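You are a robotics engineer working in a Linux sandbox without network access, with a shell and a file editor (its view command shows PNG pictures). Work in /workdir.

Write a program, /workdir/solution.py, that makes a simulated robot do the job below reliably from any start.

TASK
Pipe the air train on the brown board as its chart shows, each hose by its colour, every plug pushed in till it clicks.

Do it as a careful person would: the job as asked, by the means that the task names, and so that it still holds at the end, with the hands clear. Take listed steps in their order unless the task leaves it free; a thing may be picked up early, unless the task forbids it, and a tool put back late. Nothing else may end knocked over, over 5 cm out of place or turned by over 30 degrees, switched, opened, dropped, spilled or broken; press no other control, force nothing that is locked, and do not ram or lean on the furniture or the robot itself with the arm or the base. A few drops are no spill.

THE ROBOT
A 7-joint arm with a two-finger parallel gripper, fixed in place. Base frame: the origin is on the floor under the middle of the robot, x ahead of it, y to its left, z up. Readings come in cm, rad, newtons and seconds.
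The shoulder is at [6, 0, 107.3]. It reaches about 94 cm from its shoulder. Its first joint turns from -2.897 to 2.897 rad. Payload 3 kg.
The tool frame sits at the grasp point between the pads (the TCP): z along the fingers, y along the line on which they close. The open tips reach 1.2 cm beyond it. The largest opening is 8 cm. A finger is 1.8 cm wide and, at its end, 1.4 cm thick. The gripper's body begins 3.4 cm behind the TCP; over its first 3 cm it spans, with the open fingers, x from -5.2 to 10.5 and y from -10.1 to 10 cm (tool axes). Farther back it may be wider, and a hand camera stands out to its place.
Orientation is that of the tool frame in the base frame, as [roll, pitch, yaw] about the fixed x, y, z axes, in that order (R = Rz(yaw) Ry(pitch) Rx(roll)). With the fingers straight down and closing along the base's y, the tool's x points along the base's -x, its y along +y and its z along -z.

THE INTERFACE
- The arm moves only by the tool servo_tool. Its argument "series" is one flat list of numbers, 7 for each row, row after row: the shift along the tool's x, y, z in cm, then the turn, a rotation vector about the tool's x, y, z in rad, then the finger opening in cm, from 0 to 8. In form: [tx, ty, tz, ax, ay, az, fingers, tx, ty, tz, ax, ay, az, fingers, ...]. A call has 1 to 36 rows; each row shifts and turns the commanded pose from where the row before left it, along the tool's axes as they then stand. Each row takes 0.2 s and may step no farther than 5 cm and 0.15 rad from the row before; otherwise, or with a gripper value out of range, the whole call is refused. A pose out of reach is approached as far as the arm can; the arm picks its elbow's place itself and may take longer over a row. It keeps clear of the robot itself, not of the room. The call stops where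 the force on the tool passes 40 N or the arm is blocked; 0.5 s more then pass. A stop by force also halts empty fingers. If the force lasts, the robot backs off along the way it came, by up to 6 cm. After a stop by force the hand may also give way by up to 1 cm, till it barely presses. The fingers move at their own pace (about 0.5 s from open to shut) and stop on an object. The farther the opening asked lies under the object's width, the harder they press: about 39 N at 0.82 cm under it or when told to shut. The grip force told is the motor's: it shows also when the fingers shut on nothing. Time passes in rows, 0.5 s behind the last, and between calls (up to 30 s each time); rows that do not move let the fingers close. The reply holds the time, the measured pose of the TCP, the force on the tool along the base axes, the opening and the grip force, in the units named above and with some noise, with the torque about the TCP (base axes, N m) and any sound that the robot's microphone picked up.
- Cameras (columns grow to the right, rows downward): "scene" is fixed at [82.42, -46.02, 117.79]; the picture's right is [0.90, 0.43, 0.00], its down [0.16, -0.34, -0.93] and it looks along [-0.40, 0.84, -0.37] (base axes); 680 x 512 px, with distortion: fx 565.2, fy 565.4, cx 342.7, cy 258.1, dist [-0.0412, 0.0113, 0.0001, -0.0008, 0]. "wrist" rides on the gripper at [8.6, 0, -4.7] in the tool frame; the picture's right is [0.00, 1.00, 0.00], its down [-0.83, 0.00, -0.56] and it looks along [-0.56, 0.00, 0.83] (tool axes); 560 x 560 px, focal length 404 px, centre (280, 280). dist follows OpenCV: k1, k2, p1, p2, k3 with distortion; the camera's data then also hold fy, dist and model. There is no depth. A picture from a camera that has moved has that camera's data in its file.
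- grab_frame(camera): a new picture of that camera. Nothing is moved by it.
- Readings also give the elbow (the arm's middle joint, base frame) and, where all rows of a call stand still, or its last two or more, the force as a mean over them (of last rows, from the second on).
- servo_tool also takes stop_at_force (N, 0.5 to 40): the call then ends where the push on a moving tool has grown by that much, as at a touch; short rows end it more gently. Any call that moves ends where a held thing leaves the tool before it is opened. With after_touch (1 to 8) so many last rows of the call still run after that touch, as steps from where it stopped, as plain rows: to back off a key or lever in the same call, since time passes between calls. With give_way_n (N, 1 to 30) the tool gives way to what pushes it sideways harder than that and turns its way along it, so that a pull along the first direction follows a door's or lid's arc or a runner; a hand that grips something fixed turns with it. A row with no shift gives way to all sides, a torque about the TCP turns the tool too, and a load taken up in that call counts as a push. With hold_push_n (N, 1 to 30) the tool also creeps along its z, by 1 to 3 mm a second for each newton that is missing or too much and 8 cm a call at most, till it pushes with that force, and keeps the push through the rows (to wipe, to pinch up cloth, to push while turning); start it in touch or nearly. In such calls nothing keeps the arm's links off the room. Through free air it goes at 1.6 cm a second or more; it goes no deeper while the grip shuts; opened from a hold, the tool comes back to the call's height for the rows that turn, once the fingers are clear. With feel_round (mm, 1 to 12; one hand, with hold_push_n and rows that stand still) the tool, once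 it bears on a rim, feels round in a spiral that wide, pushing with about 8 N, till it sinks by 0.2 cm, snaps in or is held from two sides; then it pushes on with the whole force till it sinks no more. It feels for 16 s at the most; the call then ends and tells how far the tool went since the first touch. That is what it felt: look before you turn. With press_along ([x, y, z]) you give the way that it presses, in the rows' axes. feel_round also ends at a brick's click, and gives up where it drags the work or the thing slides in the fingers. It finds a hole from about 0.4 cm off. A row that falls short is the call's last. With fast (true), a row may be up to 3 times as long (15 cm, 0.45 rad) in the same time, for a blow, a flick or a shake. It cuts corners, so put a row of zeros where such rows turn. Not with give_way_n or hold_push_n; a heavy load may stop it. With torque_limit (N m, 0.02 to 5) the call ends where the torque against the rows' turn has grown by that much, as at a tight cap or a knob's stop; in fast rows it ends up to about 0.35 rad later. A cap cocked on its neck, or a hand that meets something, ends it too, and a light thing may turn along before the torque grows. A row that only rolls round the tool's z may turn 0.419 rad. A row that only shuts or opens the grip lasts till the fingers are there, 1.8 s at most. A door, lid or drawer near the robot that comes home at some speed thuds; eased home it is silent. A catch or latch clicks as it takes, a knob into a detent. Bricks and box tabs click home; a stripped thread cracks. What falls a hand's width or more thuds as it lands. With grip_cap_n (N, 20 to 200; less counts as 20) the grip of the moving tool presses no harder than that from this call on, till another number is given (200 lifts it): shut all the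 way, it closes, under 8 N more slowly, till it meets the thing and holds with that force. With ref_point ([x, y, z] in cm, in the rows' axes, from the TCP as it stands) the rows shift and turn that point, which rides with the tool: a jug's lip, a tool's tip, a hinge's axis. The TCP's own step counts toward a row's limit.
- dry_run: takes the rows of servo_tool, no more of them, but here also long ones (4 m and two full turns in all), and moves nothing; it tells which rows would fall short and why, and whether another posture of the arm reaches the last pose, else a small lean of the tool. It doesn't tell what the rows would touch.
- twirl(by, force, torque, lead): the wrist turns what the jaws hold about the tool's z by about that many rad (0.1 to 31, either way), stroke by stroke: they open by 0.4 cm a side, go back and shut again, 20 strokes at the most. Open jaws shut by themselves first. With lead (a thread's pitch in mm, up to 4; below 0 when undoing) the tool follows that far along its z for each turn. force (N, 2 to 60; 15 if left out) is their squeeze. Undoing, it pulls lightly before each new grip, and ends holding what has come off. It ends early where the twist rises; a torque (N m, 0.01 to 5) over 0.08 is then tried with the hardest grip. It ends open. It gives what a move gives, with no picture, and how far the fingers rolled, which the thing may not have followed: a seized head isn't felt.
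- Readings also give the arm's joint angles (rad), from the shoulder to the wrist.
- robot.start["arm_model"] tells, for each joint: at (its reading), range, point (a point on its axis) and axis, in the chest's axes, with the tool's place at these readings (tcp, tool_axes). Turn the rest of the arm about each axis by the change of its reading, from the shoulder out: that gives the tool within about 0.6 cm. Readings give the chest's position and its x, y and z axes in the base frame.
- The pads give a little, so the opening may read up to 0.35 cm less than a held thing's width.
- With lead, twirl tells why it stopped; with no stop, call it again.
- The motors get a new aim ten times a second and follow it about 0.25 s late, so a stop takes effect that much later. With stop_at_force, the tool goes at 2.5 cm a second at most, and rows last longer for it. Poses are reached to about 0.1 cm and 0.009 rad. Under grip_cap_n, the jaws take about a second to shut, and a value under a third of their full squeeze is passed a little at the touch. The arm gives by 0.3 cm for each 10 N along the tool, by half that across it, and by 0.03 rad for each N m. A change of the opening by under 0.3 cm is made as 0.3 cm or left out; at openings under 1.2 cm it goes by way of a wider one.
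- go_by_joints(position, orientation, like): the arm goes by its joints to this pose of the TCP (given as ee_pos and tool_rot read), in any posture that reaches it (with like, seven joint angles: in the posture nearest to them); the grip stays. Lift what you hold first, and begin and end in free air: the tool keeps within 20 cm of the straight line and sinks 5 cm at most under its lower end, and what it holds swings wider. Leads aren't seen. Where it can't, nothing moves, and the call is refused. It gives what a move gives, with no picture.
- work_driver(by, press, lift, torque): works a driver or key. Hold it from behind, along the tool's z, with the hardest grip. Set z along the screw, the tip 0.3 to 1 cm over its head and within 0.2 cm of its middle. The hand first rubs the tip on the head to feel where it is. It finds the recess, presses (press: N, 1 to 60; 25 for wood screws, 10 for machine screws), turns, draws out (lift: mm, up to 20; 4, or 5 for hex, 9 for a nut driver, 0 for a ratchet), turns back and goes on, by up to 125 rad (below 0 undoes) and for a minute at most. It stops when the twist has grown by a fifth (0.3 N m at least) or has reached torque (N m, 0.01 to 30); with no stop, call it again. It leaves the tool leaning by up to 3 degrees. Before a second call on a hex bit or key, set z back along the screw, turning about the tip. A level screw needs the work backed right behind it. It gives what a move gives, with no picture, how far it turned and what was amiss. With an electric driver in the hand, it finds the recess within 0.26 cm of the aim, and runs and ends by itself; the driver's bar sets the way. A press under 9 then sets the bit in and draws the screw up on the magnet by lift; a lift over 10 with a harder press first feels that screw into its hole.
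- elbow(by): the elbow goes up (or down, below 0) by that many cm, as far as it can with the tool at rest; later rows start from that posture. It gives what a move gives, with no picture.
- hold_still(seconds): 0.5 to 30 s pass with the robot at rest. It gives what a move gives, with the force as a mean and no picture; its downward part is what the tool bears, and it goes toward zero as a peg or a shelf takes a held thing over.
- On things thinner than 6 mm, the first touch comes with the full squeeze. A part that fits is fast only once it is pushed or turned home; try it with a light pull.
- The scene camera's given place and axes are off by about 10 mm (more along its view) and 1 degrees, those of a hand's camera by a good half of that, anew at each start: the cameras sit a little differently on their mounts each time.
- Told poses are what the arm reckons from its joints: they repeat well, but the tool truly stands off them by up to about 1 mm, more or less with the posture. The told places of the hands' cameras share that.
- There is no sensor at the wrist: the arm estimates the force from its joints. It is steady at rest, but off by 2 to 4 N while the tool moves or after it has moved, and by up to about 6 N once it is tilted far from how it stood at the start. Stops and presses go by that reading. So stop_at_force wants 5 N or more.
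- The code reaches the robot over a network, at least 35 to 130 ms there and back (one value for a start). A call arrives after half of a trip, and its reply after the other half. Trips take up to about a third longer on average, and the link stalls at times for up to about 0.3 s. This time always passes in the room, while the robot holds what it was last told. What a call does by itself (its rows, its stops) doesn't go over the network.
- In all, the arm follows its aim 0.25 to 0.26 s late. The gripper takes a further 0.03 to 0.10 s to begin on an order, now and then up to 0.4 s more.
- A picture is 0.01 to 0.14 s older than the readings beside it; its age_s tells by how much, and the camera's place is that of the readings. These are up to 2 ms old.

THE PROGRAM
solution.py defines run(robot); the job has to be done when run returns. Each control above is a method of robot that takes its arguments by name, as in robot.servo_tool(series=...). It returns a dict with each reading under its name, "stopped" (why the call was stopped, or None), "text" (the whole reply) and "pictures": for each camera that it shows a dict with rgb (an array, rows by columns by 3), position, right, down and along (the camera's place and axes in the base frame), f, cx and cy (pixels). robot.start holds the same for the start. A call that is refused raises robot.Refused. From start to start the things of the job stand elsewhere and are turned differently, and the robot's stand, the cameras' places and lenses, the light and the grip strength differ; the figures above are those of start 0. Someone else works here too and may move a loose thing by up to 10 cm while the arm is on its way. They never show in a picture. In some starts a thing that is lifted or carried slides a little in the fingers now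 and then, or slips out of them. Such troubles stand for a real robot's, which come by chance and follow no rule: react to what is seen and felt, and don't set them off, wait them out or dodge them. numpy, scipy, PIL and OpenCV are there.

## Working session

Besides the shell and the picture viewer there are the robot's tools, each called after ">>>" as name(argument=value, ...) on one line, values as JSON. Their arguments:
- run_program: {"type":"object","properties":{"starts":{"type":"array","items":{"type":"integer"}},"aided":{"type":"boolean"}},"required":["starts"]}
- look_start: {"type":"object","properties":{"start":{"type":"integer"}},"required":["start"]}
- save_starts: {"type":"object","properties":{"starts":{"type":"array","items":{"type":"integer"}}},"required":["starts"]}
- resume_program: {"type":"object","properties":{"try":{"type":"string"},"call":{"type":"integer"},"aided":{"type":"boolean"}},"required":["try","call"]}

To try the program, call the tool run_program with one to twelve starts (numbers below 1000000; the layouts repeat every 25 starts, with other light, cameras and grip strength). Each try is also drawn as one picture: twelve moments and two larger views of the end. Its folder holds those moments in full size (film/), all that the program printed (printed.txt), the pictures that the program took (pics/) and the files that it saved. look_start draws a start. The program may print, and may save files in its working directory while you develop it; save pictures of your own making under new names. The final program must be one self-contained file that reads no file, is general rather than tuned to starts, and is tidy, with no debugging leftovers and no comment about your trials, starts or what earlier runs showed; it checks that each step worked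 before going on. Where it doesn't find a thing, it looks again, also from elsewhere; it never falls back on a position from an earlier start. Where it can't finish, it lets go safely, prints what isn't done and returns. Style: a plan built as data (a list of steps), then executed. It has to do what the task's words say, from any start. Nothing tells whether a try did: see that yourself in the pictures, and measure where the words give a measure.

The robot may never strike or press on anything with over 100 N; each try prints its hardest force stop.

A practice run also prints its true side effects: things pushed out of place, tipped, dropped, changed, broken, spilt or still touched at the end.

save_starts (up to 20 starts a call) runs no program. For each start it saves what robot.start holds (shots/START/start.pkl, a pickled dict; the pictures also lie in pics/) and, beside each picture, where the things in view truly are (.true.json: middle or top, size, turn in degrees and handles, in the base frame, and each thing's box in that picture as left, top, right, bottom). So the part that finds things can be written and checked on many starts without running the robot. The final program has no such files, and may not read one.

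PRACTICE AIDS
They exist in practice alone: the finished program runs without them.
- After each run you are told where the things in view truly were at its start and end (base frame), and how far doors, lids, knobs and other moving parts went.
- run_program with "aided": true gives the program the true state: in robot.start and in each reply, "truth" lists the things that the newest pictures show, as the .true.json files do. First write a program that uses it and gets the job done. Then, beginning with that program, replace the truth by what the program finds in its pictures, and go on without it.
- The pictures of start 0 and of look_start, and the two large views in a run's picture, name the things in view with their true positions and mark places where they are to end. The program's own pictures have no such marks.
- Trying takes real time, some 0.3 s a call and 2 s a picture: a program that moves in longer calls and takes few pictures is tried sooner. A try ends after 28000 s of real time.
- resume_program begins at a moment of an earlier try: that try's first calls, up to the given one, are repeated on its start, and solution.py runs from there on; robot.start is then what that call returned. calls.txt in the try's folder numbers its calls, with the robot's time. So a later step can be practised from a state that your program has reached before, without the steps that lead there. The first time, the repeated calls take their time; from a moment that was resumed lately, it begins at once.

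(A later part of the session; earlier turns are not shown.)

```bash
cd /workdir; cat dev/src/f_arm.py dev/src/g_grasp.py dev/wrap.py
```

```text
# ---------------------------------------------------------------- moving

SAME = Pose(np.zeros(3), np.eye(3))


def placed(points, p, R):
    """Points given in the tool's axes, for one pose or for many."""
    return np.asarray(p)[..., None, :] + points @ np.swapaxes(R, -1, -2)


class Arm:
    """The robot, with all poses in one working frame: first its base's, then the board's."""

    def __init__(self, robot):
        self.robot, self.reading = robot, robot.start
        self.origin, self.mount = SAME, SAME
        self.kinematics = Kinematics(robot.start, SAME)
        self.camera_offsets = []
        self.opening = 8.0
        self.solids = np.array([(-150, 150, -150, 150, 0, TABLE + 12)], float)
        self.hoses = {}

    def work_in(self, origin):
        self.origin, self.kinematics, self.solids = origin, Kinematics(self.robot.start, origin), SOLIDS

    @property
    def pose(self):
        told = Pose(np.array(self.reading["ee_pos"]), Rot.from_euler("xyz", self.reading["tool_rot"]).as_matrix())
        return compose(inverse(self.origin), told)

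    @property
    def joints(self):
        return np.array(self.reading["joint angles"])

    @property
    def width(self):
        return self.reading["opening"]

    def heard(self, sound):
        return any(line.startswith("heard") and sound in line for line in self.reading["text"].splitlines())

    def servo(self, rows, **options):
        """Runs rows of shifts and turns; true if nothing stopped them."""
        for first in range(0, len(rows), 36):
            series = [float(x) for row in rows[first:first + 36] for x in (*row, self.opening)]
            self.reading = self.robot.servo_tool(series=series, **options)
            if self.reading["stopped"]:
                return False
        return True

    def line(self, poses, step=2.0, **options):
        """Moves the tool straight from pose to pose; true if nothing stopped it."""
        rows, at = [], self.pose
        for goal in poses:
            for pose in between(at, goal, step, 0.1):
                shift = compose(inverse(at), pose)
                rows.append([*shift.p, *Rot.from_matrix(shift.R).as_rotvec()])
                at = pose
        return self.servo(rows, **options)

    def grip(self, opening):
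        if opening != self.opening:
            self.opening = opening
            self.servo([np.zeros(6)])

    def view(self):
        self.reading = self.robot.hold_still(seconds=0.6)
        picture = self.robot.grab_frame(camera="wrist")["pictures"]["wrist"]
        told = compose(inverse(self.origin), told_pose(picture))
        self.camera_offsets.append(compose(inverse(told), self.pose))
        offset = Pose(np.median([x.p for x in self.camera_offsets], 0),
                      Rot.from_matrix([x.R for x in self.camera_offsets]).mean().as_matrix())
        return View(picture, compose(told, self.mount), compose(told, offset), self.width)

    def link_room(self, Q):
        """For each posture, how far the wrist, forearm and elbow keep from the workplace."""
        p, R, P, _ = self.kinematics.forward(Q)
        balls = np.stack([p - 13.5 * R[..., 2], P[:, 6], P[:, 5], (P[:, 5] + P[:, 3]) / 2, P[:, 3]], 1)
        return (gap(balls, self.solids) - [5.5, 6.5, 7.0, 7.0, 8.5]).min(1)

    def path_room(self, Q, load):
        """For each posture, how far the whole arm and its load keep from the workplace and the hoses."""
        p, R, _, _ = self.kinematics.forward(Q)
        wrist = lattice((-5, 5, -5, 5, -25, -12), 6.0)
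        hand = placed(np.vstack([PALM[::3], finger_points(self.width)[::3], wrist, load]), p, R)
        return np.minimum(gap(hand, np.vstack([self.solids, *self.hoses.values()])).min(1), self.link_room(Q))

    def postures(self, pose):
        """The postures for a pose that keep clear of the joints' stops and of the workplace."""
        if not self.kinematics.may_reach(pose):
            return []
        return [q for q in self.kinematics.postures(pose) if self.kinematics.margin(q) > 0.12 and self.link_room(q) > 0.5]

    def paths(self, first, keys, lasts, steady=True):
        """Joint paths through the key poses with their costs, the cheapest first."""
        poses = [pose for a, b in zip(keys, keys[1:]) for pose in between(a, b, 4.0, 0.2)]
        found = []
        for last in lasts:
            count = max(1, int(np.abs(last - first).max() / 0.25 / len(poses)))
            fine = [x for a, b in zip([keys[0]] + poses, poses) for x in between(a, b, 4.0 / count, 0.2 / count)]
            found.append(self.kinematics.follow(fine, first, last, steady))
        return sorted(found, key=lambda path: path[1])

    def detours(self, goal):
        """Ways to the goal: straight, then ever farther round by the front and over the top."""
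        start = self.pose
        yield []
        if self.solids is SOLIDS:
            for front, height in [(-13, 14), (-17, 22), (99, 24), (-22, 34), (99, 44)]:
                yield [Pose(np.array([x.p[0], min(x.p[1], front), max(x.p[2], height)]), x.R) for x in (start, goal)]

    def travel(self, goal, ways=None, postures=None, load=np.zeros((0, 3))):
        """Goes to the goal by the joints, on the first way that is clear."""
        lasts = postures or self.postures(goal)
        for way in ways or self.detours(goal):
            for Q, cost in self.paths(self.joints, [self.pose, *way, goal], lasts[:6], steady=bool(ways)):
                Q = np.vstack([self.joints, Q])
                room = self.path_room(Q, load)
                along = np.r_[0, np.cumsum(np.linalg.norm(np.diff(self.kinematics.forward(Q)[0], axis=0), axis=1))]
                needed = np.minimum(2.0, np.minimum(room[0] + 0.1 * along, room[-1] + 0.1 * (along[-1] - along)) - 0.3)
                if cost < 400 and (room >= needed).all() and self._follow(Q, goal):
                    return
        raise Trouble("the arm finds no clear way to its next pose")

    def _follow(self, Q, goal):
        """Runs a joint path in a few straight pieces; false if the robot refused the first."""
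        p, R, _, _ = self.kinematics.forward(Q)
        corners = np.array([[0, -10, -4], [0, 10, -4], [10, 0, -5], [0, 0, 2.0]])
        planned, i = placed(corners, p, R), 0
        while i < len(Q) - 1:
            j = i + 1
            while j + 1 < len(Q) and np.abs(Q[j + 1] - Q[i]).max() < 1.5:
                straight = placed(corners, *self.kinematics.forward(np.linspace(Q[i], Q[j + 1], j + 2 - i))[:2])
                if np.linalg.norm(straight - planned[i:j + 2], axis=2).max() > 1.5:
                    break
                j += 1
            pose = compose(self.origin, goal if j == len(Q) - 1 else Pose(p[j], R[j]))
            try:
                self.reading = self.robot.go_by_joints(
                    position=pose.p.tolist(), orientation=Rot.from_matrix(pose.R).as_euler("xyz").tolist(),
                    like=Q[j].tolist())
            except self.robot.Refused as refusal:
                if i == 0:
                    return False
                raise Trouble(f"a move was refused ({refusal})")
            if self.reading["stopped"]:
                raise Trouble(f"a move ended early ({self.reading['stopped']})")
            i = j
        return True


# ---------------------------------------------------------------- choosing grasps and places

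# A plug is gripped slantwise, so that the same grip serves on the table and over a socket.
GRIP_BACK, GRIP_DEPTH, SLANT = 3.35, 0.85, np.radians(45)
HELD = Plug(np.array([GRIP_BACK - GRIP_DEPTH, 0, GRIP_BACK + GRIP_DEPTH]) / np.sqrt(2), unit([1, 0, 1]))
# With one plug upright, the hose stands as an arch and its other plug hangs this far aside and lower.
HANG_ASIDE, HANG_LOWER = 5.8, 5.8
SLOTS = [(left[1] + right[0]) / 2 for left, right in zip(HEADS, HEADS[1:])]

Grasp = namedtuple("Grasp", "pose way opening")


def grasp_at(point, axis, way, slant, depth, opening, camera=1):
    """The hand comes along way, leans by slant toward axis, and closes across both."""
    way = unit(way - axis * (way @ axis))
    R = frame(np.sin(slant) * axis + np.cos(slant) * way, camera * (np.cos(slant) * axis - np.sin(slant) * way))
    pose = Pose(point - depth * way, R)
    lowest = placed(finger_points(opening), *pose)[:, 2].min()
    return Grasp(Pose(pose.p + UP * np.clip(0.1 - lowest, 0, 0.3), R), way, opening)


def plug_grasp(plug, way, slant, opening):
    return grasp_at(plug.at(GRIP_BACK), plug.axis, way, slant, GRIP_DEPTH, opening)


def grasp_room(grasp, solids):
    """How far the hand keeps from the solids while it comes in; the fingertips may skim the table."""
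    p = grasp.pose.p - np.multiply.outer([0, 3, 6], grasp.way)
    fingers, palm = placed(finger_points(grasp.opening), p[:2], grasp.pose.R), placed(PALM, p, grasp.pose.R)
    if fingers[..., 2].min() < 0.05:
        return -1.0
    return min(gap(fingers + 0.5 * UP * (fingers[..., 2:] < 1), solids).min() + 0.4, gap(palm, solids).min())


def clutter(grasp, points):
    """How many of the points the hand would come down on or pinch."""
    local = (points - grasp.pose.p) @ grasp.pose.R
    local = local[np.linalg.norm(local, axis=1) < 14]
    jaws = (-0.9, 0.9, -grasp.opening / 2 - 1.4, grasp.opening / 2 + 1.4, -3.4, 1.2)
    boxes = [jaws, (-2, 2, -10, 10, -9, -3.4), (7.2, 10.5, -1.5, 1.5, -7.8, -4.8)]
    way = grasp.way @ grasp.pose.R
    return int(np.any([gap(local + back * way, boxes) < 0.1 for back in (0, 1, 2, 4)], axis=0).sum())


def apart_from(points, middle, axis, radius):
    """The points that aren't on the stretch of hose or plug through middle."""
    along = (points - middle) @ axis
    return points[(np.linalg.norm(points - middle - np.outer(along, axis), axis=1) > radius) | (np.abs(along) > 5)]


def ways_onto(axis):
    """Directions from which a hand might come onto something with this axis, each with a cost."""
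    usual = -UP if abs(axis[2]) < 0.75 else heading(0)
    usual = unit(usual - axis * (usual @ axis))
    return [(turn(axis * np.radians(roll)) @ usual, abs(roll) / 15)
            for roll in (0, 10, -10, 20, -20, 35, -35, 50, -50, 70, -70, 90, -90)]


def upright(held, yaw, tip):
    """The tool pose that holds the plug tip down at that place, the hand facing along the heading."""
    R = frame(-UP, -heading(yaw)) @ frame(held.axis, np.array([1.0, 0, -1])).T
    return Pose(tip - R @ held.tip, R)


def hanging_place(socket, yaw, side):
    """Where the other plug's middle comes to hang, side being 1 for the hand's right."""
    return SOCKETS[socket] + side * HANG_ASIDE * heading(yaw - np.pi / 2) + (1 - HANG_LOWER) * UP


def hanging_cost(socket, other, yaw, side):
    """How awkward it is to leave the hose's other end hanging there."""
    s, d, _ = hanging_place(socket, yaw, side)
    cost = 3.0 * (side * (SOCKETS[other][0] - SOCKETS[socket][0]) < 0) - 0.2 * (SOCKETS[socket][2] - 11.1)
    if s < HEADS[-1][1] + 1:
        pressed = max(0.0, d + 4.4)
        resting = SOCKETS[socket][0] + side * 4.6
        slot = any(min(s, resting) - 1 < x < max(s, resting) + 1 for x in SLOTS) or s < HEADS[0][0]
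        cost += pressed * (2.0 if slot and d > -3.3 else 0.4)
    return cost


# ======== development wrapper (not part of the final program)
import pickle as _pk, time as _tm, traceback as _tb, builtins as _bi
np.set_printoptions(precision=2, suppress=True, linewidth=200)
_LOG = {'views': [], 'events': []}
_OUT = open('dbg.txt', 'w')
_S = {}
def dbg(*a):
    _bi.print('[%5.1f #%d v%d]' % (_S['arm'].reading['clock'] if 'arm' in _S else 0, _S.get('n', 0), len(_LOG['views'])), *a, file=_OUT); _OUT.flush()
def print(*a):
    dbg('>>', *a); _S.setdefault('said', []).append(' '.join(map(str, a)))
class _Spy:
    def __init__(s, r): s._r = r; s.start = r.start; s.Refused = r.Refused
    def __getattr__(s, name):
        f = getattr(s._r, name)
        def g(**kw):
            rep = f(**kw); _S['n'] = _S.get('n', 0) + 1
            if rep.get('truth'): _S['truth'] = rep['truth']
            h = [l for l in rep['text'].split('\n') if l.startswith('heard')]
            if h or rep.get('stopped'): dbg('  ', name, h, (rep.get('stopped') or '')[:90], rep.get('force'), 'w', rep.get('opening'))
            return rep
        return g
def _wrap(cls, name, after):
    f = getattr(cls, name)
    def g(self, *a, **k):
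        t = _tm.process_time(); r = f(self, *a, **k); after(self, r, a, _tm.process_time() - t); return r
    setattr(cls, name, g)
def _tr(colour):
    o = _S['arm'].origin
    return [(o.R.T @ (np.array(t['centre']) - o.p)).round(1).tolist() for t in _S.get('truth', []) if t['name'] == colour + ' hose plug']
def _state(job): return dict(seated=set(job.seated), points=dict(job.points), hanging=dict(job.hanging), hoses=dict(job.arm.hoses), origin=tuple(job.arm.origin), mount=tuple(job.arm.mount), offsets=[tuple(x) for x in job.arm.camera_offsets[-5:]], n=_S.get('n'), v=len(_LOG['views']), q=job.arm.joints)
def _v(s, v, a, t):
    _S['arm'] = s; v.index = len(_LOG['views']); _LOG['views'].append(dict(camera=tuple(v.camera), tool=tuple(v.tool), opening=v.opening, origin=tuple(s.origin), truth=_S.get('truth'), f=v.focal))
_wrap(Arm, 'view', _v)
_wrap(Job, 'measure_board', lambda s, r, a, t: dbg('board', s.arm.origin.p, 'shoulder', s.arm.kinematics.shoulder, 'mount', s.arm.mount.p))
def _sg(s, r, a, t):
    _LOG['events'].append(('sight', a[0], [v.index for v in r.views], a[2], _state(s)))
    dbg('sight', a[0], [v.index for v in r.views], len(r.points), [(p.at(2.4).round(1).tolist(), p.axis.round(2).tolist()) for p in r.plugs], 'truth', _tr(a[0]), '%.1fs' % t)
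_wrap(Job, 'sight', _sg)
_wrap(Job, 'choose_grasp', lambda s, r, a, t: dbg('grasp', r and (r[0].at(2.4), 'way', r[1].way, 'slant %.0f' % np.degrees(np.arcsin(r[0].axis @ r[1].pose.R[:, 2])), r[1].opening, 'side', r[2]), '%.1fs' % t))
_wrap(Job, 'choose_handle', lambda s, r, a, t: dbg('handle', r[0], 'z', r[1].pose.R[:, 2], 'x', r[1].pose.R[:, 0], '%.1fs' % t))
_wrap(Job, 'choose_pull', lambda s, r, a, t: dbg('pull', r[-1].p - r[0].p, 'turn %.0f' % np.degrees(Rot.from_matrix(r[-1].R @ r[0].R.T).as_rotvec()[2]), '%.1fs' % t))
def _ih(s, r, a, t):
    _LOG['events'].append(('held', a[0], a[1].index, tuple(a[2]), tuple(r)))
    dbg('held', a[0], r.tip, 'th %.1f' % np.degrees(np.arctan2(r.axis[2], r.axis[0])), 'ay %.1f' % np.degrees(r.axis[1]), 'w', s.arm.width)
_wrap(Job, 'in_hand', _ih)
def _tk(s, r, a, t): _S['ins'] = r; dbg('placement', r[1], 'yaw %.0f' % np.degrees(r[2]), 'side', r[3], s.arm.joints)
_wrap(Job, 'take', _tk)
def _sv(s, r, a, t):
    if _S.get('ins') and s.opening == 0:
        held = Plug(*[e for e in _LOG['events'] if e[0] == 'held'][-1][4]); p = held.moved(s.pose); x = p.tip - SOCKETS[_S['ins'][1]]
        if x[2] < 0.15: dbg('    tip', x, 'tilt', np.degrees(p.axis[:2]).round(1), 'F', (np.array(s.reading['force']) @ s.origin.R).round(0))
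    elif s.opening: _S['ins'] = None
_wrap(Arm, 'servo', _sv)
_run = run
def run(robot):
    try: _run(_Spy(robot))
    except Exception: dbg(_tb.format_exc()); _S.setdefault('said', []).append('CRASH ' + _tb.format_exc()[-300:])
    _pk.dump(_LOG, open('log.pkl', 'wb'))
    _bi.print(' | '.join(x for x in _S.get('said', []) if 'clicked into' not in x)[-700:])
```

```bash
cd /workdir; head -c 29000 dev/src/h_job.py
```

```text
# ---------------------------------------------------------------- the job

# What the chart shows. The black hose's other end is fixed to the pump.
CHART = {"red": ("FLOW OUT", "FOAM IN"), "yellow": ("FOAM OUT", "TRAP IN"), "blue": ("DRYER OUT", "FLOW IN"),
         "green": ("TRAP OUT", "METER IN"), "black": ("DRYER IN",)}

# Views as (turned left, sloping down) in degrees, the best first.
FROM_ABOVE = [(0, 68), (-35, 58), (35, 58), (20, 80), (-20, 80), (60, 60), (-60, 60), (0, 50), (-25, 42), (25, 42)]
FROM_FRONT = [(0, 25), (-28, 25), (28, 25), (-14, 40), (14, 40), (0, 50), (-40, 40), (40, 40)]
STATIONS = [np.array([s, d, 0.0]) for s, d in [(-22, -9), (5, -11), (30, -11), (55, -4)]]

Sighting = namedtuple("Sighting", "views points plugs")


class Job:
    def __init__(self, robot):
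        self.arm = Arm(robot)
        self.seated = set()
        self.points = {}
        self.hanging = {}
        self.way_back = []

    def free_sockets(self, colour):
        return [socket for socket in CHART[colour] if socket not in self.seated]

    def is_loose(self, colour):
        """Whether neither end of the hose is fast."""
        return len(self.free_sockets(colour)) == 2

    def obstacles(self):
        """The workplace with the plugs that stand in it."""
        standing = [(s - r, s + r, -r, r, z, z + height) for s, _, z in map(SOCKETS.get, self.seated)
                    for r, height in [(0.8, 2.4), (0.45, 3.4), (0.05, 8.0)]]
        return np.vstack([SOLIDS, *standing])

    # ---- looking

    def look_from(self, pose):
        """A view from that pose, or None where the hand has no room or the arm can't get there."""
        arm = self.arm
        hand = placed(np.vstack([PALM, finger_points(8)]), *pose)
        postures = arm.postures(pose)
        if not postures or gap(hand, np.vstack([arm.solids, *arm.hoses.values()])).min() < 1.5:
            return None
        try:
            arm.travel(pose, postures=postures)
        except Trouble as trouble:
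            print("  no view:", trouble)
            return None
        return arm.view()

    def look_round(self, target, angles, distance, count=3):
        self.arm.grip(8.0)
        views = []
        for yaw, slope in np.radians(angles):
            direction = np.cos(slope) * heading(yaw) - np.sin(slope) * UP
            view = self.look_from(look_pose(target, direction, distance, -heading(yaw)))
            views += [view] if view else []
            if len(views) == count:
                break
        return views

    def find_board(self):
        """Finds the row of sockets, and from it the board's frame and how the hand camera sits."""
        arm = self.arm
        scene, shoulder = arm.robot.start["pictures"]["scene"], arm.kinematics.shoulder
        aim = np.array(scene["position"]) + np.array(scene["along"]) * (TABLE + 6 - scene["position"][2]) / scene["along"][2]
        bearing = np.arctan2(*(aim - shoulder)[1::-1])
        for reach, swing in product((57, 45, 68), (0, -0.4, 0.4, -0.8, 0.8, -1.3, 1.3, -1.8, 1.8)):
            out = heading(bearing + swing - np.pi / 2)
            view = self.look_from(look_pose(np.r_[shoulder[:2], TABLE + 10] + reach * out, 0.35 * out - UP, 38, -out))
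            board = view and guess_board(view, shoulder)
            if board:
                arm.work_in(board)
                return
        raise Trouble("the board's sockets are not to be seen")

    def measure_board(self):
        arm, views = self.arm, []
        arm.mount = SAME
        for s, yaw, slope, distance in [(18, 0, 75, 36), (6, -50, 62, 26), (12, 60, 75, 31), (30, 50, 62, 26),
                                        (24, -60, 75, 31), (28, 0, 42, 24), (18, 0, 50, 32), (7, 0, 42, 24)]:
            views += self.look_round(np.array([s, 0, 10.0]), [(yaw, slope)], distance)
        arm.mount, correction = calibrate(views)
        arm.work_in(compose(arm.origin, correction))

    def find_hoses(self):
        """Notes roughly where each loose hose lies."""
        views = [view for station in STATIONS for view in self.look_round(station, FROM_ABOVE, 38, 2)]
        for colour in CHART:
            self.points[colour] = find_hose(views, colour, (*TABLE_TOP[:3], 22, 0.3, 1.1))
        self.covered = {colour: min(pieces_seen(view, colour, points) or 9 for view in views
                                    if view.sight(points)[2].mean() > 0.9 or view is views[-1])
                        for colour, points in self.points.items() if len(points)}

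    def sight(self, colour, views, box):
        points = find_hose(views, colour, box)
        plugs = [plug for plug in find_plugs(views, colour, box) if gap(plug.at(2.6), self.obstacles()) > 0.2]
        return Sighting(views, points, plugs)

    def locate(self, colour):
        """Looks for the hose's loose plugs: first where they were, then everywhere."""
        if colour in self.hanging:
            s, d, z = self.hanging[colour]
            views = self.look_round(np.array([s, -3.5, z + 2]), FROM_FRONT, 23)
            self.confirm(colour, views)
            seen = self.sight(colour, views, (s - 8, s + 8, -11, 3, 1, 15))
            if seen.plugs:
                return seen
        known = self.points.get(colour, [])
        targets = [known.mean(0) * [1, 1, 0]] if len(known) else []
        targets += sorted(STATIONS, key=lambda station: np.linalg.norm(station - (targets + STATIONS)[0]))
        for target in targets:
            for _ in range(2):
                views = self.look_round(target, FROM_ABOVE, 33)
                box = (target[0] - 24, target[0] + 24, TABLE_TOP[2] - 2, target[1] + 22, 0.3, 14)
                seen = self.sight(colour, views, box)
                if not len(seen.points):
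                    break
                middle = np.mean([seen.points.mean(0)] + [plug.tip for plug in seen.plugs[:1]], axis=0) * [1, 1, 0]
                if np.linalg.norm(middle - target) < 9:
                    break
                target = middle
            if seen.plugs or len(seen.points) > 100:
                self.points[colour] = seen.points
                for other in CHART:
                    if other != colour and len(self.points.get(other, [])):
                        kept = self.points[other][gap(self.points[other], box) > 0]
                        self.points[other] = np.vstack([kept, find_hose(views, other, (*box[:5], 2.7))])
                return seen
        raise Trouble(f"the {colour} hose is not to be seen")

    def confirm(self, colour, views):
        """Checks in the views that the hose's plugs which have clicked still stand in their sockets."""
        for socket in set(CHART[colour]) & self.seated:
            tip = SOCKETS[socket] - PIN_END * UP
            if sum(view.sight(tip + 2.6 * UP)[2] for view in views) and likeness(views, colour, tip, -UP) < 0.55:
                self.seated.discard(socket)
                self.hanging.pop(colour, None)
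                raise Trouble(f"the {colour} plug doesn't stand in {socket}")

    # ---- choosing

    def placements(self, colour, held, side):
        """Sockets and headings for the held plug that leave the hand room, each with a cost, the best first."""
        free, obstacles, options = self.free_sockets(colour), self.obstacles(), []
        hand = np.vstack([PALM, finger_points(2.0)])
        for socket, yaw in product(free, np.radians(np.arange(-50, 51, 10))):
            room = gap(placed(hand, *upright(held, yaw, SOCKETS[socket] - PIN_END * UP)), obstacles).min()
            cost = abs(yaw) * 1.5 + 40 * max(0.0, 0.1 - room)
            if len(free) == 2:
                cost += hanging_cost(socket, free[1 - free.index(socket)], yaw, side)
            options.append((cost, socket, yaw))
        return sorted(options)

    def placement(self, colour, held, side):
        for cost, socket, yaw in self.placements(colour, held, side):
            if all(self.arm.postures(upright(held, yaw, SOCKETS[socket] + shift)) for shift in ([0, 0, -1], [0, -8, 2])):
                return cost, socket, yaw
        raise Trouble(f"the arm can't reach a socket of the {colour} hose")

    def others(self, colour, seen):
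        return np.vstack([seen.points] + [points for c, points in self.points.items() if c != colour])

    def choose_grasp(self, colour, seen):
        """The best slanted grasp on a loose plug, with the side on which the rest of the hose lies, or None."""
        obstacles, options = self.obstacles(), []
        for plug in seen.plugs[:len(self.free_sockets(colour))]:
            side = 0
            if self.is_loose(colour):
                side = 1 if (seen.points.mean(0) - plug.tip) @ np.cross(UP, plug.axis) > 0 else -1
            onward = self.placements(colour, HELD, side)[0][0]
            around = apart_from(self.others(colour, seen), plug.at(2.4), plug.axis, 1.25)
            for (way, cost), slant, opening in product(ways_onto(plug.axis), (45, 49, 39), (3.4, 2.3)):
                grasp = plug_grasp(plug, way, np.radians(slant), opening)
                room = grasp_room(grasp, obstacles) if self.arm.kinematics.may_reach(grasp.pose) else -1
                if room > 0.3 and (count := clutter(grasp, around)) < 8:
                    cost += onward + abs(slant - 45) / 8 + (opening < 3) + 0.6 * count + 2 * max(0.0, 1.2 - room)
                    options.append((cost, plug, grasp, side))
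        for cost, plug, grasp, side in sorted(options, key=lambda option: option[0])[:40]:
            if self.arm.postures(grasp.pose) and self.arm.postures(before(grasp)):
                return plug, grasp, side
        return None

    def good_place(self, point, axis):
        """Whether a plug that lay about there could be grasped slantwise, with some leeway."""
        grasps = [plug_grasp(Plug(np.r_[point[:2], 0.75], turn(UP * twist) @ axis), -UP, SLANT, 3.4)
                  for twist in (0, -0.3, 0.3)]
        return all(self.arm.kinematics.may_reach(before(grasp), 3.0) and grasp_room(grasp, SOLIDS[:-1]) > 1.5
                   and self.arm.postures(grasp.pose) for grasp in grasps)

    def choose_handle(self, colour, seen, tried):
        """Some grasp on the hose or on a plug by which it can be pulled to a better place."""
        obstacles, around, options = self.obstacles(), self.others(colour, seen), []
        handles = [(plug.at(2.7), plug.axis, BODY_RADIUS, 0.0) for plug in seen.plugs]
        for middle, axis in stretches(seen.points):
            to_plug = min([np.linalg.norm(middle - plug.at(2.4)) for plug in seen.plugs], default=5.0)
            if to_plug > 3.5:
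                handles.append((middle, axis, HOSE_RADIUS, 1 + to_plug / 8))
        for (middle, axis, radius, cost), skew, slant, camera in product(
                handles, (0, 35, -35), np.radians([0, 25, -25, 48, -48]), (1, -1)):
            cost += abs(slant) * 2 + abs(skew) / 10 + 3 * sum(np.linalg.norm(middle - x) < 3 for x in tried)
            options.append((cost, middle, axis, radius, skew, slant, camera))
        best = None
        for cost, middle, axis, radius, skew, slant, camera in sorted(options, key=lambda option: option[0]):
            if best and cost > best[0]:
                break
            way = ways_onto(axis)[0][0]
            depth = 1.2 * np.cos(slant) + 0.9 * abs(np.sin(slant)) - min(0.65, middle[2] - 0.1)
            grasp = grasp_at(middle, turn(way * np.radians(skew)) @ axis, way, slant, depth,
                             2 * radius + 1.4 + 0.03 * abs(skew), camera)
            if self.arm.kinematics.may_reach(before(grasp)) and grasp_room(grasp, obstacles) > 0.5:
                cost += 0.5 * clutter(grasp, apart_from(around, middle, axis, radius + 0.5))
                if (not best or cost < best[0]) and self.arm.postures(grasp.pose) and self.arm.postures(before(grasp)):
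                    best = cost, middle, grasp
        if not best:
            raise Trouble(f"the hand can't get at the {colour} hose")
        return best[1:]

    def choose_pull(self, colour, seen, handle, grasp):
        """Tool poses that slide the hose, as a whole, to the nearest place that suits a slanted grasp."""
        points = peaks(seen.points, seen.points[:, 2], 1.5, 60)
        if not self.is_loose(colour):
            points = points[np.linalg.norm(points - handle, axis=1) < 10]
        rest = [p for c, p in self.points.items() if c != colour and len(p)]
        rest = cKDTree(np.vstack(rest)[:, :2]) if rest else None
        options = []
        for angle in np.radians(np.arange(-120, 121, 20)):
            shifts = lattice((-36, 36, -30, 12, 0, 0), 2.0)
            moved = handle + shifts[:, None] + (points - handle) @ turn(UP * angle).T
            fine = (gap(moved * [1, 1, 0], BOARD).min(1) > 1.0) & (gap(moved * [1, 1, 0], CHART_STAND).min(1) > 1.5)
            fine &= (moved[..., 1].min(1) > TABLE_TOP[2] + 2) & (moved[..., 0].max(1) < TABLE_TOP[1] - 4)
            fine &= np.linalg.norm(shifts, axis=1) > 3
            if colour == "black":
                fine &= np.abs(np.linalg.norm(handle + shifts - PUMP_OUTLET, axis=1) - 18) < 6
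            costs = np.linalg.norm(moved - points, axis=2).mean(1) + 3 * abs(angle)
            if rest:
                costs += 25 * (rest.query(moved[..., :2], distance_upper_bound=4)[0] < 3).mean(1)
            options += [(cost, angle, shift) for cost, shift in zip(costs[fine], shifts[fine])]
        plugs = [plug for plug in seen.plugs if abs(plug.axis[2]) < 0.5]
        for _, angle, shift in sorted(options, key=lambda option: option[0]):
            def slide(share):
                spin = turn(UP * angle * share)
                return Pose(handle + shift * share - spin @ handle, spin)

            ends = [plug.moved(slide(1)) for plug in plugs]
            if ends and not any(self.good_place(end.tip, unit(end.axis * [1, 1, 0])) for end in ends):
                continue
            way = [slide(share) for share in np.linspace(0, 1, 6)]
            swept = min(gap(placed(points * [1, 1, 0], *pose), BOARD).min() for pose in way[2:])
            poses = [compose(pose, grasp.pose) for pose in way]
            if swept > 0 and all(grasp_room(Grasp(pose, grasp.way, 1.5), SOLIDS) > 0.4 and self.arm.postures(pose)
                                 for pose in poses[1:]):
                return poses
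        raise Trouble(f"there is no better place for the {colour} hose")

    # ---- handling

    def reach_for(self, grasp, onward):
        """Brings the open hand before a grasp, in the posture from which it best goes on through those poses."""
        arm, pose = self.arm, before(grasp)
        lasts = arm.postures(onward[-1])[:4]
        if not lasts:
            raise Trouble("the arm can't reach where the hose is to go")
        arm.grip(grasp.opening)
        for posture in sorted(arm.postures(pose), key=lambda q: arm.paths(q, [pose, *onward], lasts)[0][1]):
            try:
                return arm.travel(pose, postures=[posture])
            except Trouble as trouble:
                print("  ", trouble)
        raise Trouble("the arm can't get to the hose")

    def close_on(self, grasp, least, most):
        arm = self.arm
        arm.line([Pose(grasp.pose.p - 1.5 * grasp.way, grasp.pose.R)], stop_at_force=12)
        arm.line([grasp.pose], step=0.3, stop_at_force=12)
        if np.linalg.norm(arm.pose.p - grasp.pose.p) > 0.45:
            raise Trouble("the open hand stopped short of its grasp")
        arm.grip(0.0)
        if not least < arm.width < most:
            raise Trouble(f"the fingers closed to {arm.width:.2f} cm")

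    def let_go(self, opening, way):
        """Opens the fingers and draws the hand back."""
        self.arm.grip(opening)
        self.way_back = []
        self.arm.line([Pose(self.arm.pose.p - 6 * way, self.arm.pose.R)], step=1.0)

    def pull_clear(self, colour, seen, tried):
        """Slides a hose that lies too far or too hemmed in to a better place."""
        arm = self.arm
        handle, grasp = self.choose_handle(colour, seen, tried)
        tried.append(handle)
        poses = self.choose_pull(colour, seen, handle, grasp)
        raised = [Pose(pose.p + 2.5 * UP, pose.R) for pose in poses]
        print(f"  pulling the {colour} hose clear")
        self.reach_for(grasp, raised)
        if sample(arm.view().thickness(colour), arm.view().project(handle[None])[0]).max() == 0:
            raise Trouble(f"the {colour} hose is no longer where it was")
        self.close_on(grasp, 0.25, 2.2)
        arm.travel(raised[-1], [raised[:-1]])
        arm.line([Pose(poses[-1].p + (0.2 - min(0.0, 1.0 - handle[2]) * -1) * UP, poses[-1].R)], step=0.5, stop_at_force=10)
        self.points[colour] = placed(seen.points, *compose(poses[-1], inverse(poses[0])))
        self.let_go(grasp.opening, -UP)

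    def carry_way(self, grasp, plug, goal):
        """Key poses that take a grasped plug upright, clear of the units, toward the goal."""
        out = Pose(grasp.pose.p - 4 * grasp.way, grasp.pose.R)
        facing = out.R @ [-1, 0, 1] if plug.axis[2] < -0.7 else -plug.axis
        yaw = np.arctan2(-facing[0], facing[1])
        s, d, _ = out.p
        front = -8.5 if plug.axis[2] < -0.7 else -13.0
        if BOARD[0] - 12 < s < BOARD[1] + 12 or d < front:
            d = np.clip(d, -15.0, front)
        raised = Pose(np.array([s, d, max(goal.p[2], out.p[2])]), upright(plug.moved(inverse(grasp.pose)), yaw, UP).R)
        return [out, raised, Pose(np.array([goal.p[0], min(goal.p[1], front), goal.p[2]]), goal.R)]

    def in_hand(self, colour, view, expected):
        """The held plug in the tool's axes."""
        to_tool = inverse(view.tool)

        def prior(plug):
            plug = plug.moved(to_tool)
            return [plug.at(2.6)[1] / 0.4, *(plug.axis - expected.axis) / 0.03]

        guess = expected.moved(view.tool)
        tips = guess.tip + np.outer(np.linspace(-1.5, 2.0, 36), guess.axis)
        guess = Plug(tips[likeness([view], colour, tips, np.tile(guess.axis, (36, 1))).argmax()], guess.axis)
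        plug, _ = fit_plug([view], colour, guess, prior)
        held = plug.moved(to_tool)
        if likeness([view], colour, *plug) < 0.55 or not 2.85 < held.tip @ held.axis < 4.5:
            raise Trouble(f"the {colour} plug doesn't sit right in the fingers")
        return held

    def side_seen(self, colour, view, held, expected):
        """On which side of the hand the hose's other plug hangs."""
        tip, right = held.moved(view.tool).tip, -view.tool.R[:, 1]
        scores = {}
        for side in (-1, 1):
            tips = tip + lattice((3, 9, -2, 2, -7.5, -3), 0.4) @ np.array([side * right, np.cross(UP, right), UP])
            scores[side] = likeness([view], colour, tips, np.tile(-UP, (len(tips), 1))).max()
        return -expected if scores[-expected] > max(0.7, scores[expected] + 0.1) else expected

    def take(self, colour):
        """Takes a loose plug and holds it upright before its socket. Returns how it is held, and where it goes."""
        arm, tried = self.arm, []
        while not (choice := self.choose_grasp(colour, seen := self.locate(colour))):
            if len(tried) == 4:
                raise Trouble(f"no plug of the {colour} hose can be grasped")
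            self.pull_clear(colour, seen, tried)
        plug, grasp, side = choice
        _, socket, yaw = self.placement(colour, HELD, side)
        held = plug.moved(inverse(grasp.pose))
        goal = upright(held, yaw, SOCKETS[socket] + [0, -8.5, 2.5])
        self.reach_for(grasp, self.carry_way(grasp, plug, goal) + [goal])
        view = arm.view()
        if likeness([view], colour, *plug) < 0.55:
            raise Trouble(f"the {colour} plug is no longer where it was")
        plug, _ = fit_plug(seen.views + [view], colour, plug)
        slant = np.arcsin(held.axis[2])
        grasp = plug_grasp(plug, grasp.way, slant, grasp.opening)
        self.close_on(grasp, 1.2, 1.7)
        held = self.in_hand(colour, arm.view(), plug.moved(inverse(grasp.pose)))
        arm.hoses.pop(colour, None)
        way = self.carry_way(grasp, plug, goal)
        self.way_back = way[1::-1] + [Pose(grasp.pose.p - 0.5 * grasp.way, grasp.pose.R)]
        arm.line(way[:1], step=1.0)
        arm.travel(goal, [way[1:]], load=held.at(np.array([0.0, 2.0])))
        view = arm.view()
        held = self.in_hand(colour, view, held)
        side = side and self.side_seen(colour, view, held, side)
        _, better, turned = self.placement(colour, held, side)
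        if (better, turned) != (socket, yaw):
            socket, yaw, goal = better, turned, upright(held, turned, SOCKETS[better] + [0, -8.5, 2.5])
            arm.travel(goal, [[Pose(x.p - [0, 4 * abs(side), 0], x.R) for x in (arm.pose, goal)]])
            held = self.in_hand(colour, arm.view(), held)
        return held, socket, yaw, side

    def push_home(self, colour, held, socket, yaw):
        """Brings the pin over the hole, finds it, and pushes till the plug clicks."""
        arm, face = self.arm, SOCKETS[socket]

        def depth():
            return face[2] - held.moved(arm.pose).tip[2]

        def press(rows, force, **options):
            arm.servo(rows, hold_push_n=force, press_along=(-UP @ arm.pose.R).tolist(), **options)
            if arm.width < 1.1:
                raise Trouble(f"the {colour} plug left the fingers")
            return arm.heard("snap")

        if not arm.line([upright(held, yaw, face + shift) for shift in ([0, -4, 1.5], [0, 0, 1.2])], step=1.0):
            raise Trouble(f"the way to {socket} was blocked ({arm.reading['stopped']})")
        held = self.in_hand(colour, arm.view(), held)
        for _ in range(2):
            arm.line([upright(held, yaw, face + 0.3 * UP)], step=0.5)
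        arm.line([upright(held, yaw, face - 0.7 * UP)], step=0.12, stop_at_force=8)
        for wide in (4, 8):
            if depth() < 0.2:
                press([np.zeros(6)] * 4, 12, feel_round=wide)
                arm.line([upright(held, yaw, held.moved(arm.pose).tip)])
        clicked = arm.heard("snap")
        if depth() < 0.2:
            raise Trouble(f"the pin doesn't find the hole of {socket}")
        clicked = clicked or press([np.zeros(6)] * 6, 24)
        for pitch, roll in [(3, 0), (-6, 0), (3, 2.5), (0, -5), (6, 2.5), (-12, 0), (15, 0), (-18, 0)]:
            if clicked:
                break
            rock = np.radians(pitch * np.array([0, 1, 0]) + roll * np.cross(held.axis, [0, 1, 0]))
            count = int(np.ceil(np.linalg.norm(rock) / 0.012))
            clicked = press([np.r_[0, 0, 0, rock / count]] * count + [np.zeros(6)] * 2, 28, ref_point=held.at(0.6).tolist())
        if not clicked:
            raise Trouble(f"the {colour} plug doesn't click in {socket}")

    def plug_in(self, colour):
        """Takes one loose plug of the hose and seats it."""
        arm = self.arm
        held, socket, yaw, side = self.take(colour)
        self.push_home(colour, held, socket, yaw)
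        self.seated.add(socket)
        self.points.pop(colour, None)
        self.hanging.pop(colour, None)
        ends = [SOCKETS[name] for name in CHART[colour] if name in self.seated] + [PUMP_OUTLET] * (colour == "black")
        if side:
            self.hanging[colour] = hanging_place(socket, yaw, side)
            ends.append(self.hanging[colour])
        low, high = np.min(ends, axis=0), np.max(ends, axis=0)
        arm.hoses[colour] = (low[0] - 1.5, high[0] + 1.5, low[1] - 2.5, 2.5, 0, high[2] + 18)
        self.let_go(2.1, heading(yaw) - 0.4 * UP)
        print(f"{colour} plug clicked into {socket}")

    def recover(self):
        """After a trouble: puts back what the hand still holds, and clears the hand."""
        arm = self.arm
        if self.way_back and arm.width > 0.3:
            try:
                if arm.pose.p[1] > -5 and abs(arm.pose.p[0] - 18) < 24:
                    arm.line([Pose(arm.pose.p + shift, arm.pose.R) for shift in ([0, 0, 2.5], [0, -9, 3])], step=0.7)
                arm.travel(self.way_back[1], [self.way_back[:1]])
                arm.line(self.way_back[2:], step=0.7, stop_at_force=10)
            except Trouble as trouble:
                print("  while putting back:", trouble)
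        if arm.solids is SOLIDS:
            self.let_go(min(8.0, max(arm.opening, arm.width + 1.2)), arm.pose.R[:, 2])

    def inspect(self):
        """Looks along the row and checks every plug."""
        for colour, sockets in CHART.items():
            middle = np.mean([SOCKETS[socket] for socket in sockets], axis=0)
            self.confirm(colour, self.look_round(middle + 2 * UP, FROM_FRONT, 30, 2))

    def park(self):
        self.arm.grip(8.0)
        self.arm.travel(Pose(np.array([18, -22, 34.0]), frame(-UP, -heading(0))))


def before(grasp):
    return Pose(grasp.pose.p - 6 * grasp.way, grasp.pose.R)


def run(robot):
    job = Job(robot)
    job.find_board()
    job.measure_board()
    job.find_hoses()
    print(job.covered)
    order = ["red", "yellow"] + sorted(["green", "blue"], key=lambda c: job.covered.get(c, 9)) + ["black"]
    for colour in order:
        for attempt in range(5):
            try:
                while job.free_sockets(colour):
                    job.plug_in(colour)
                break
            except Trouble as trouble:
                print("trouble:", trouble)
                job.recover()
    job.inspect()
    job.park()
    print("not done:", [s for c in CHART for s in job.free_sockets(c)])
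```

```bash
cd /workdir; tail -c +29001 dev/src/h_job.py; echo; echo ------; cat runs/016_start0/printed.txt | head -30
```

```text
------
n hose clear | trouble: a move ended early (the force on the tool passed its limit at 40 N (the readings are from after the stop); the commanded pose is now the measured one) | trouble: the green plug doesn't stand in METER IN |   pulling the green hose clear | trouble: the arm finds no clear way to its next pose |   pulling the blue hose clear | trouble: the blue hose is no longer where it was |   pulling the blue hose clear |   pulling the blue hose clear |   pulling the blue hose clear |   pulling the blue hose clear |   pulling the black hose clear |   no view: a move was refused (it found no way there; nothing moved) | not done: ['FLOW OUT', 'FOAM IN', 'TRAP IN', 'TRAP OUT', 'METER IN']
```

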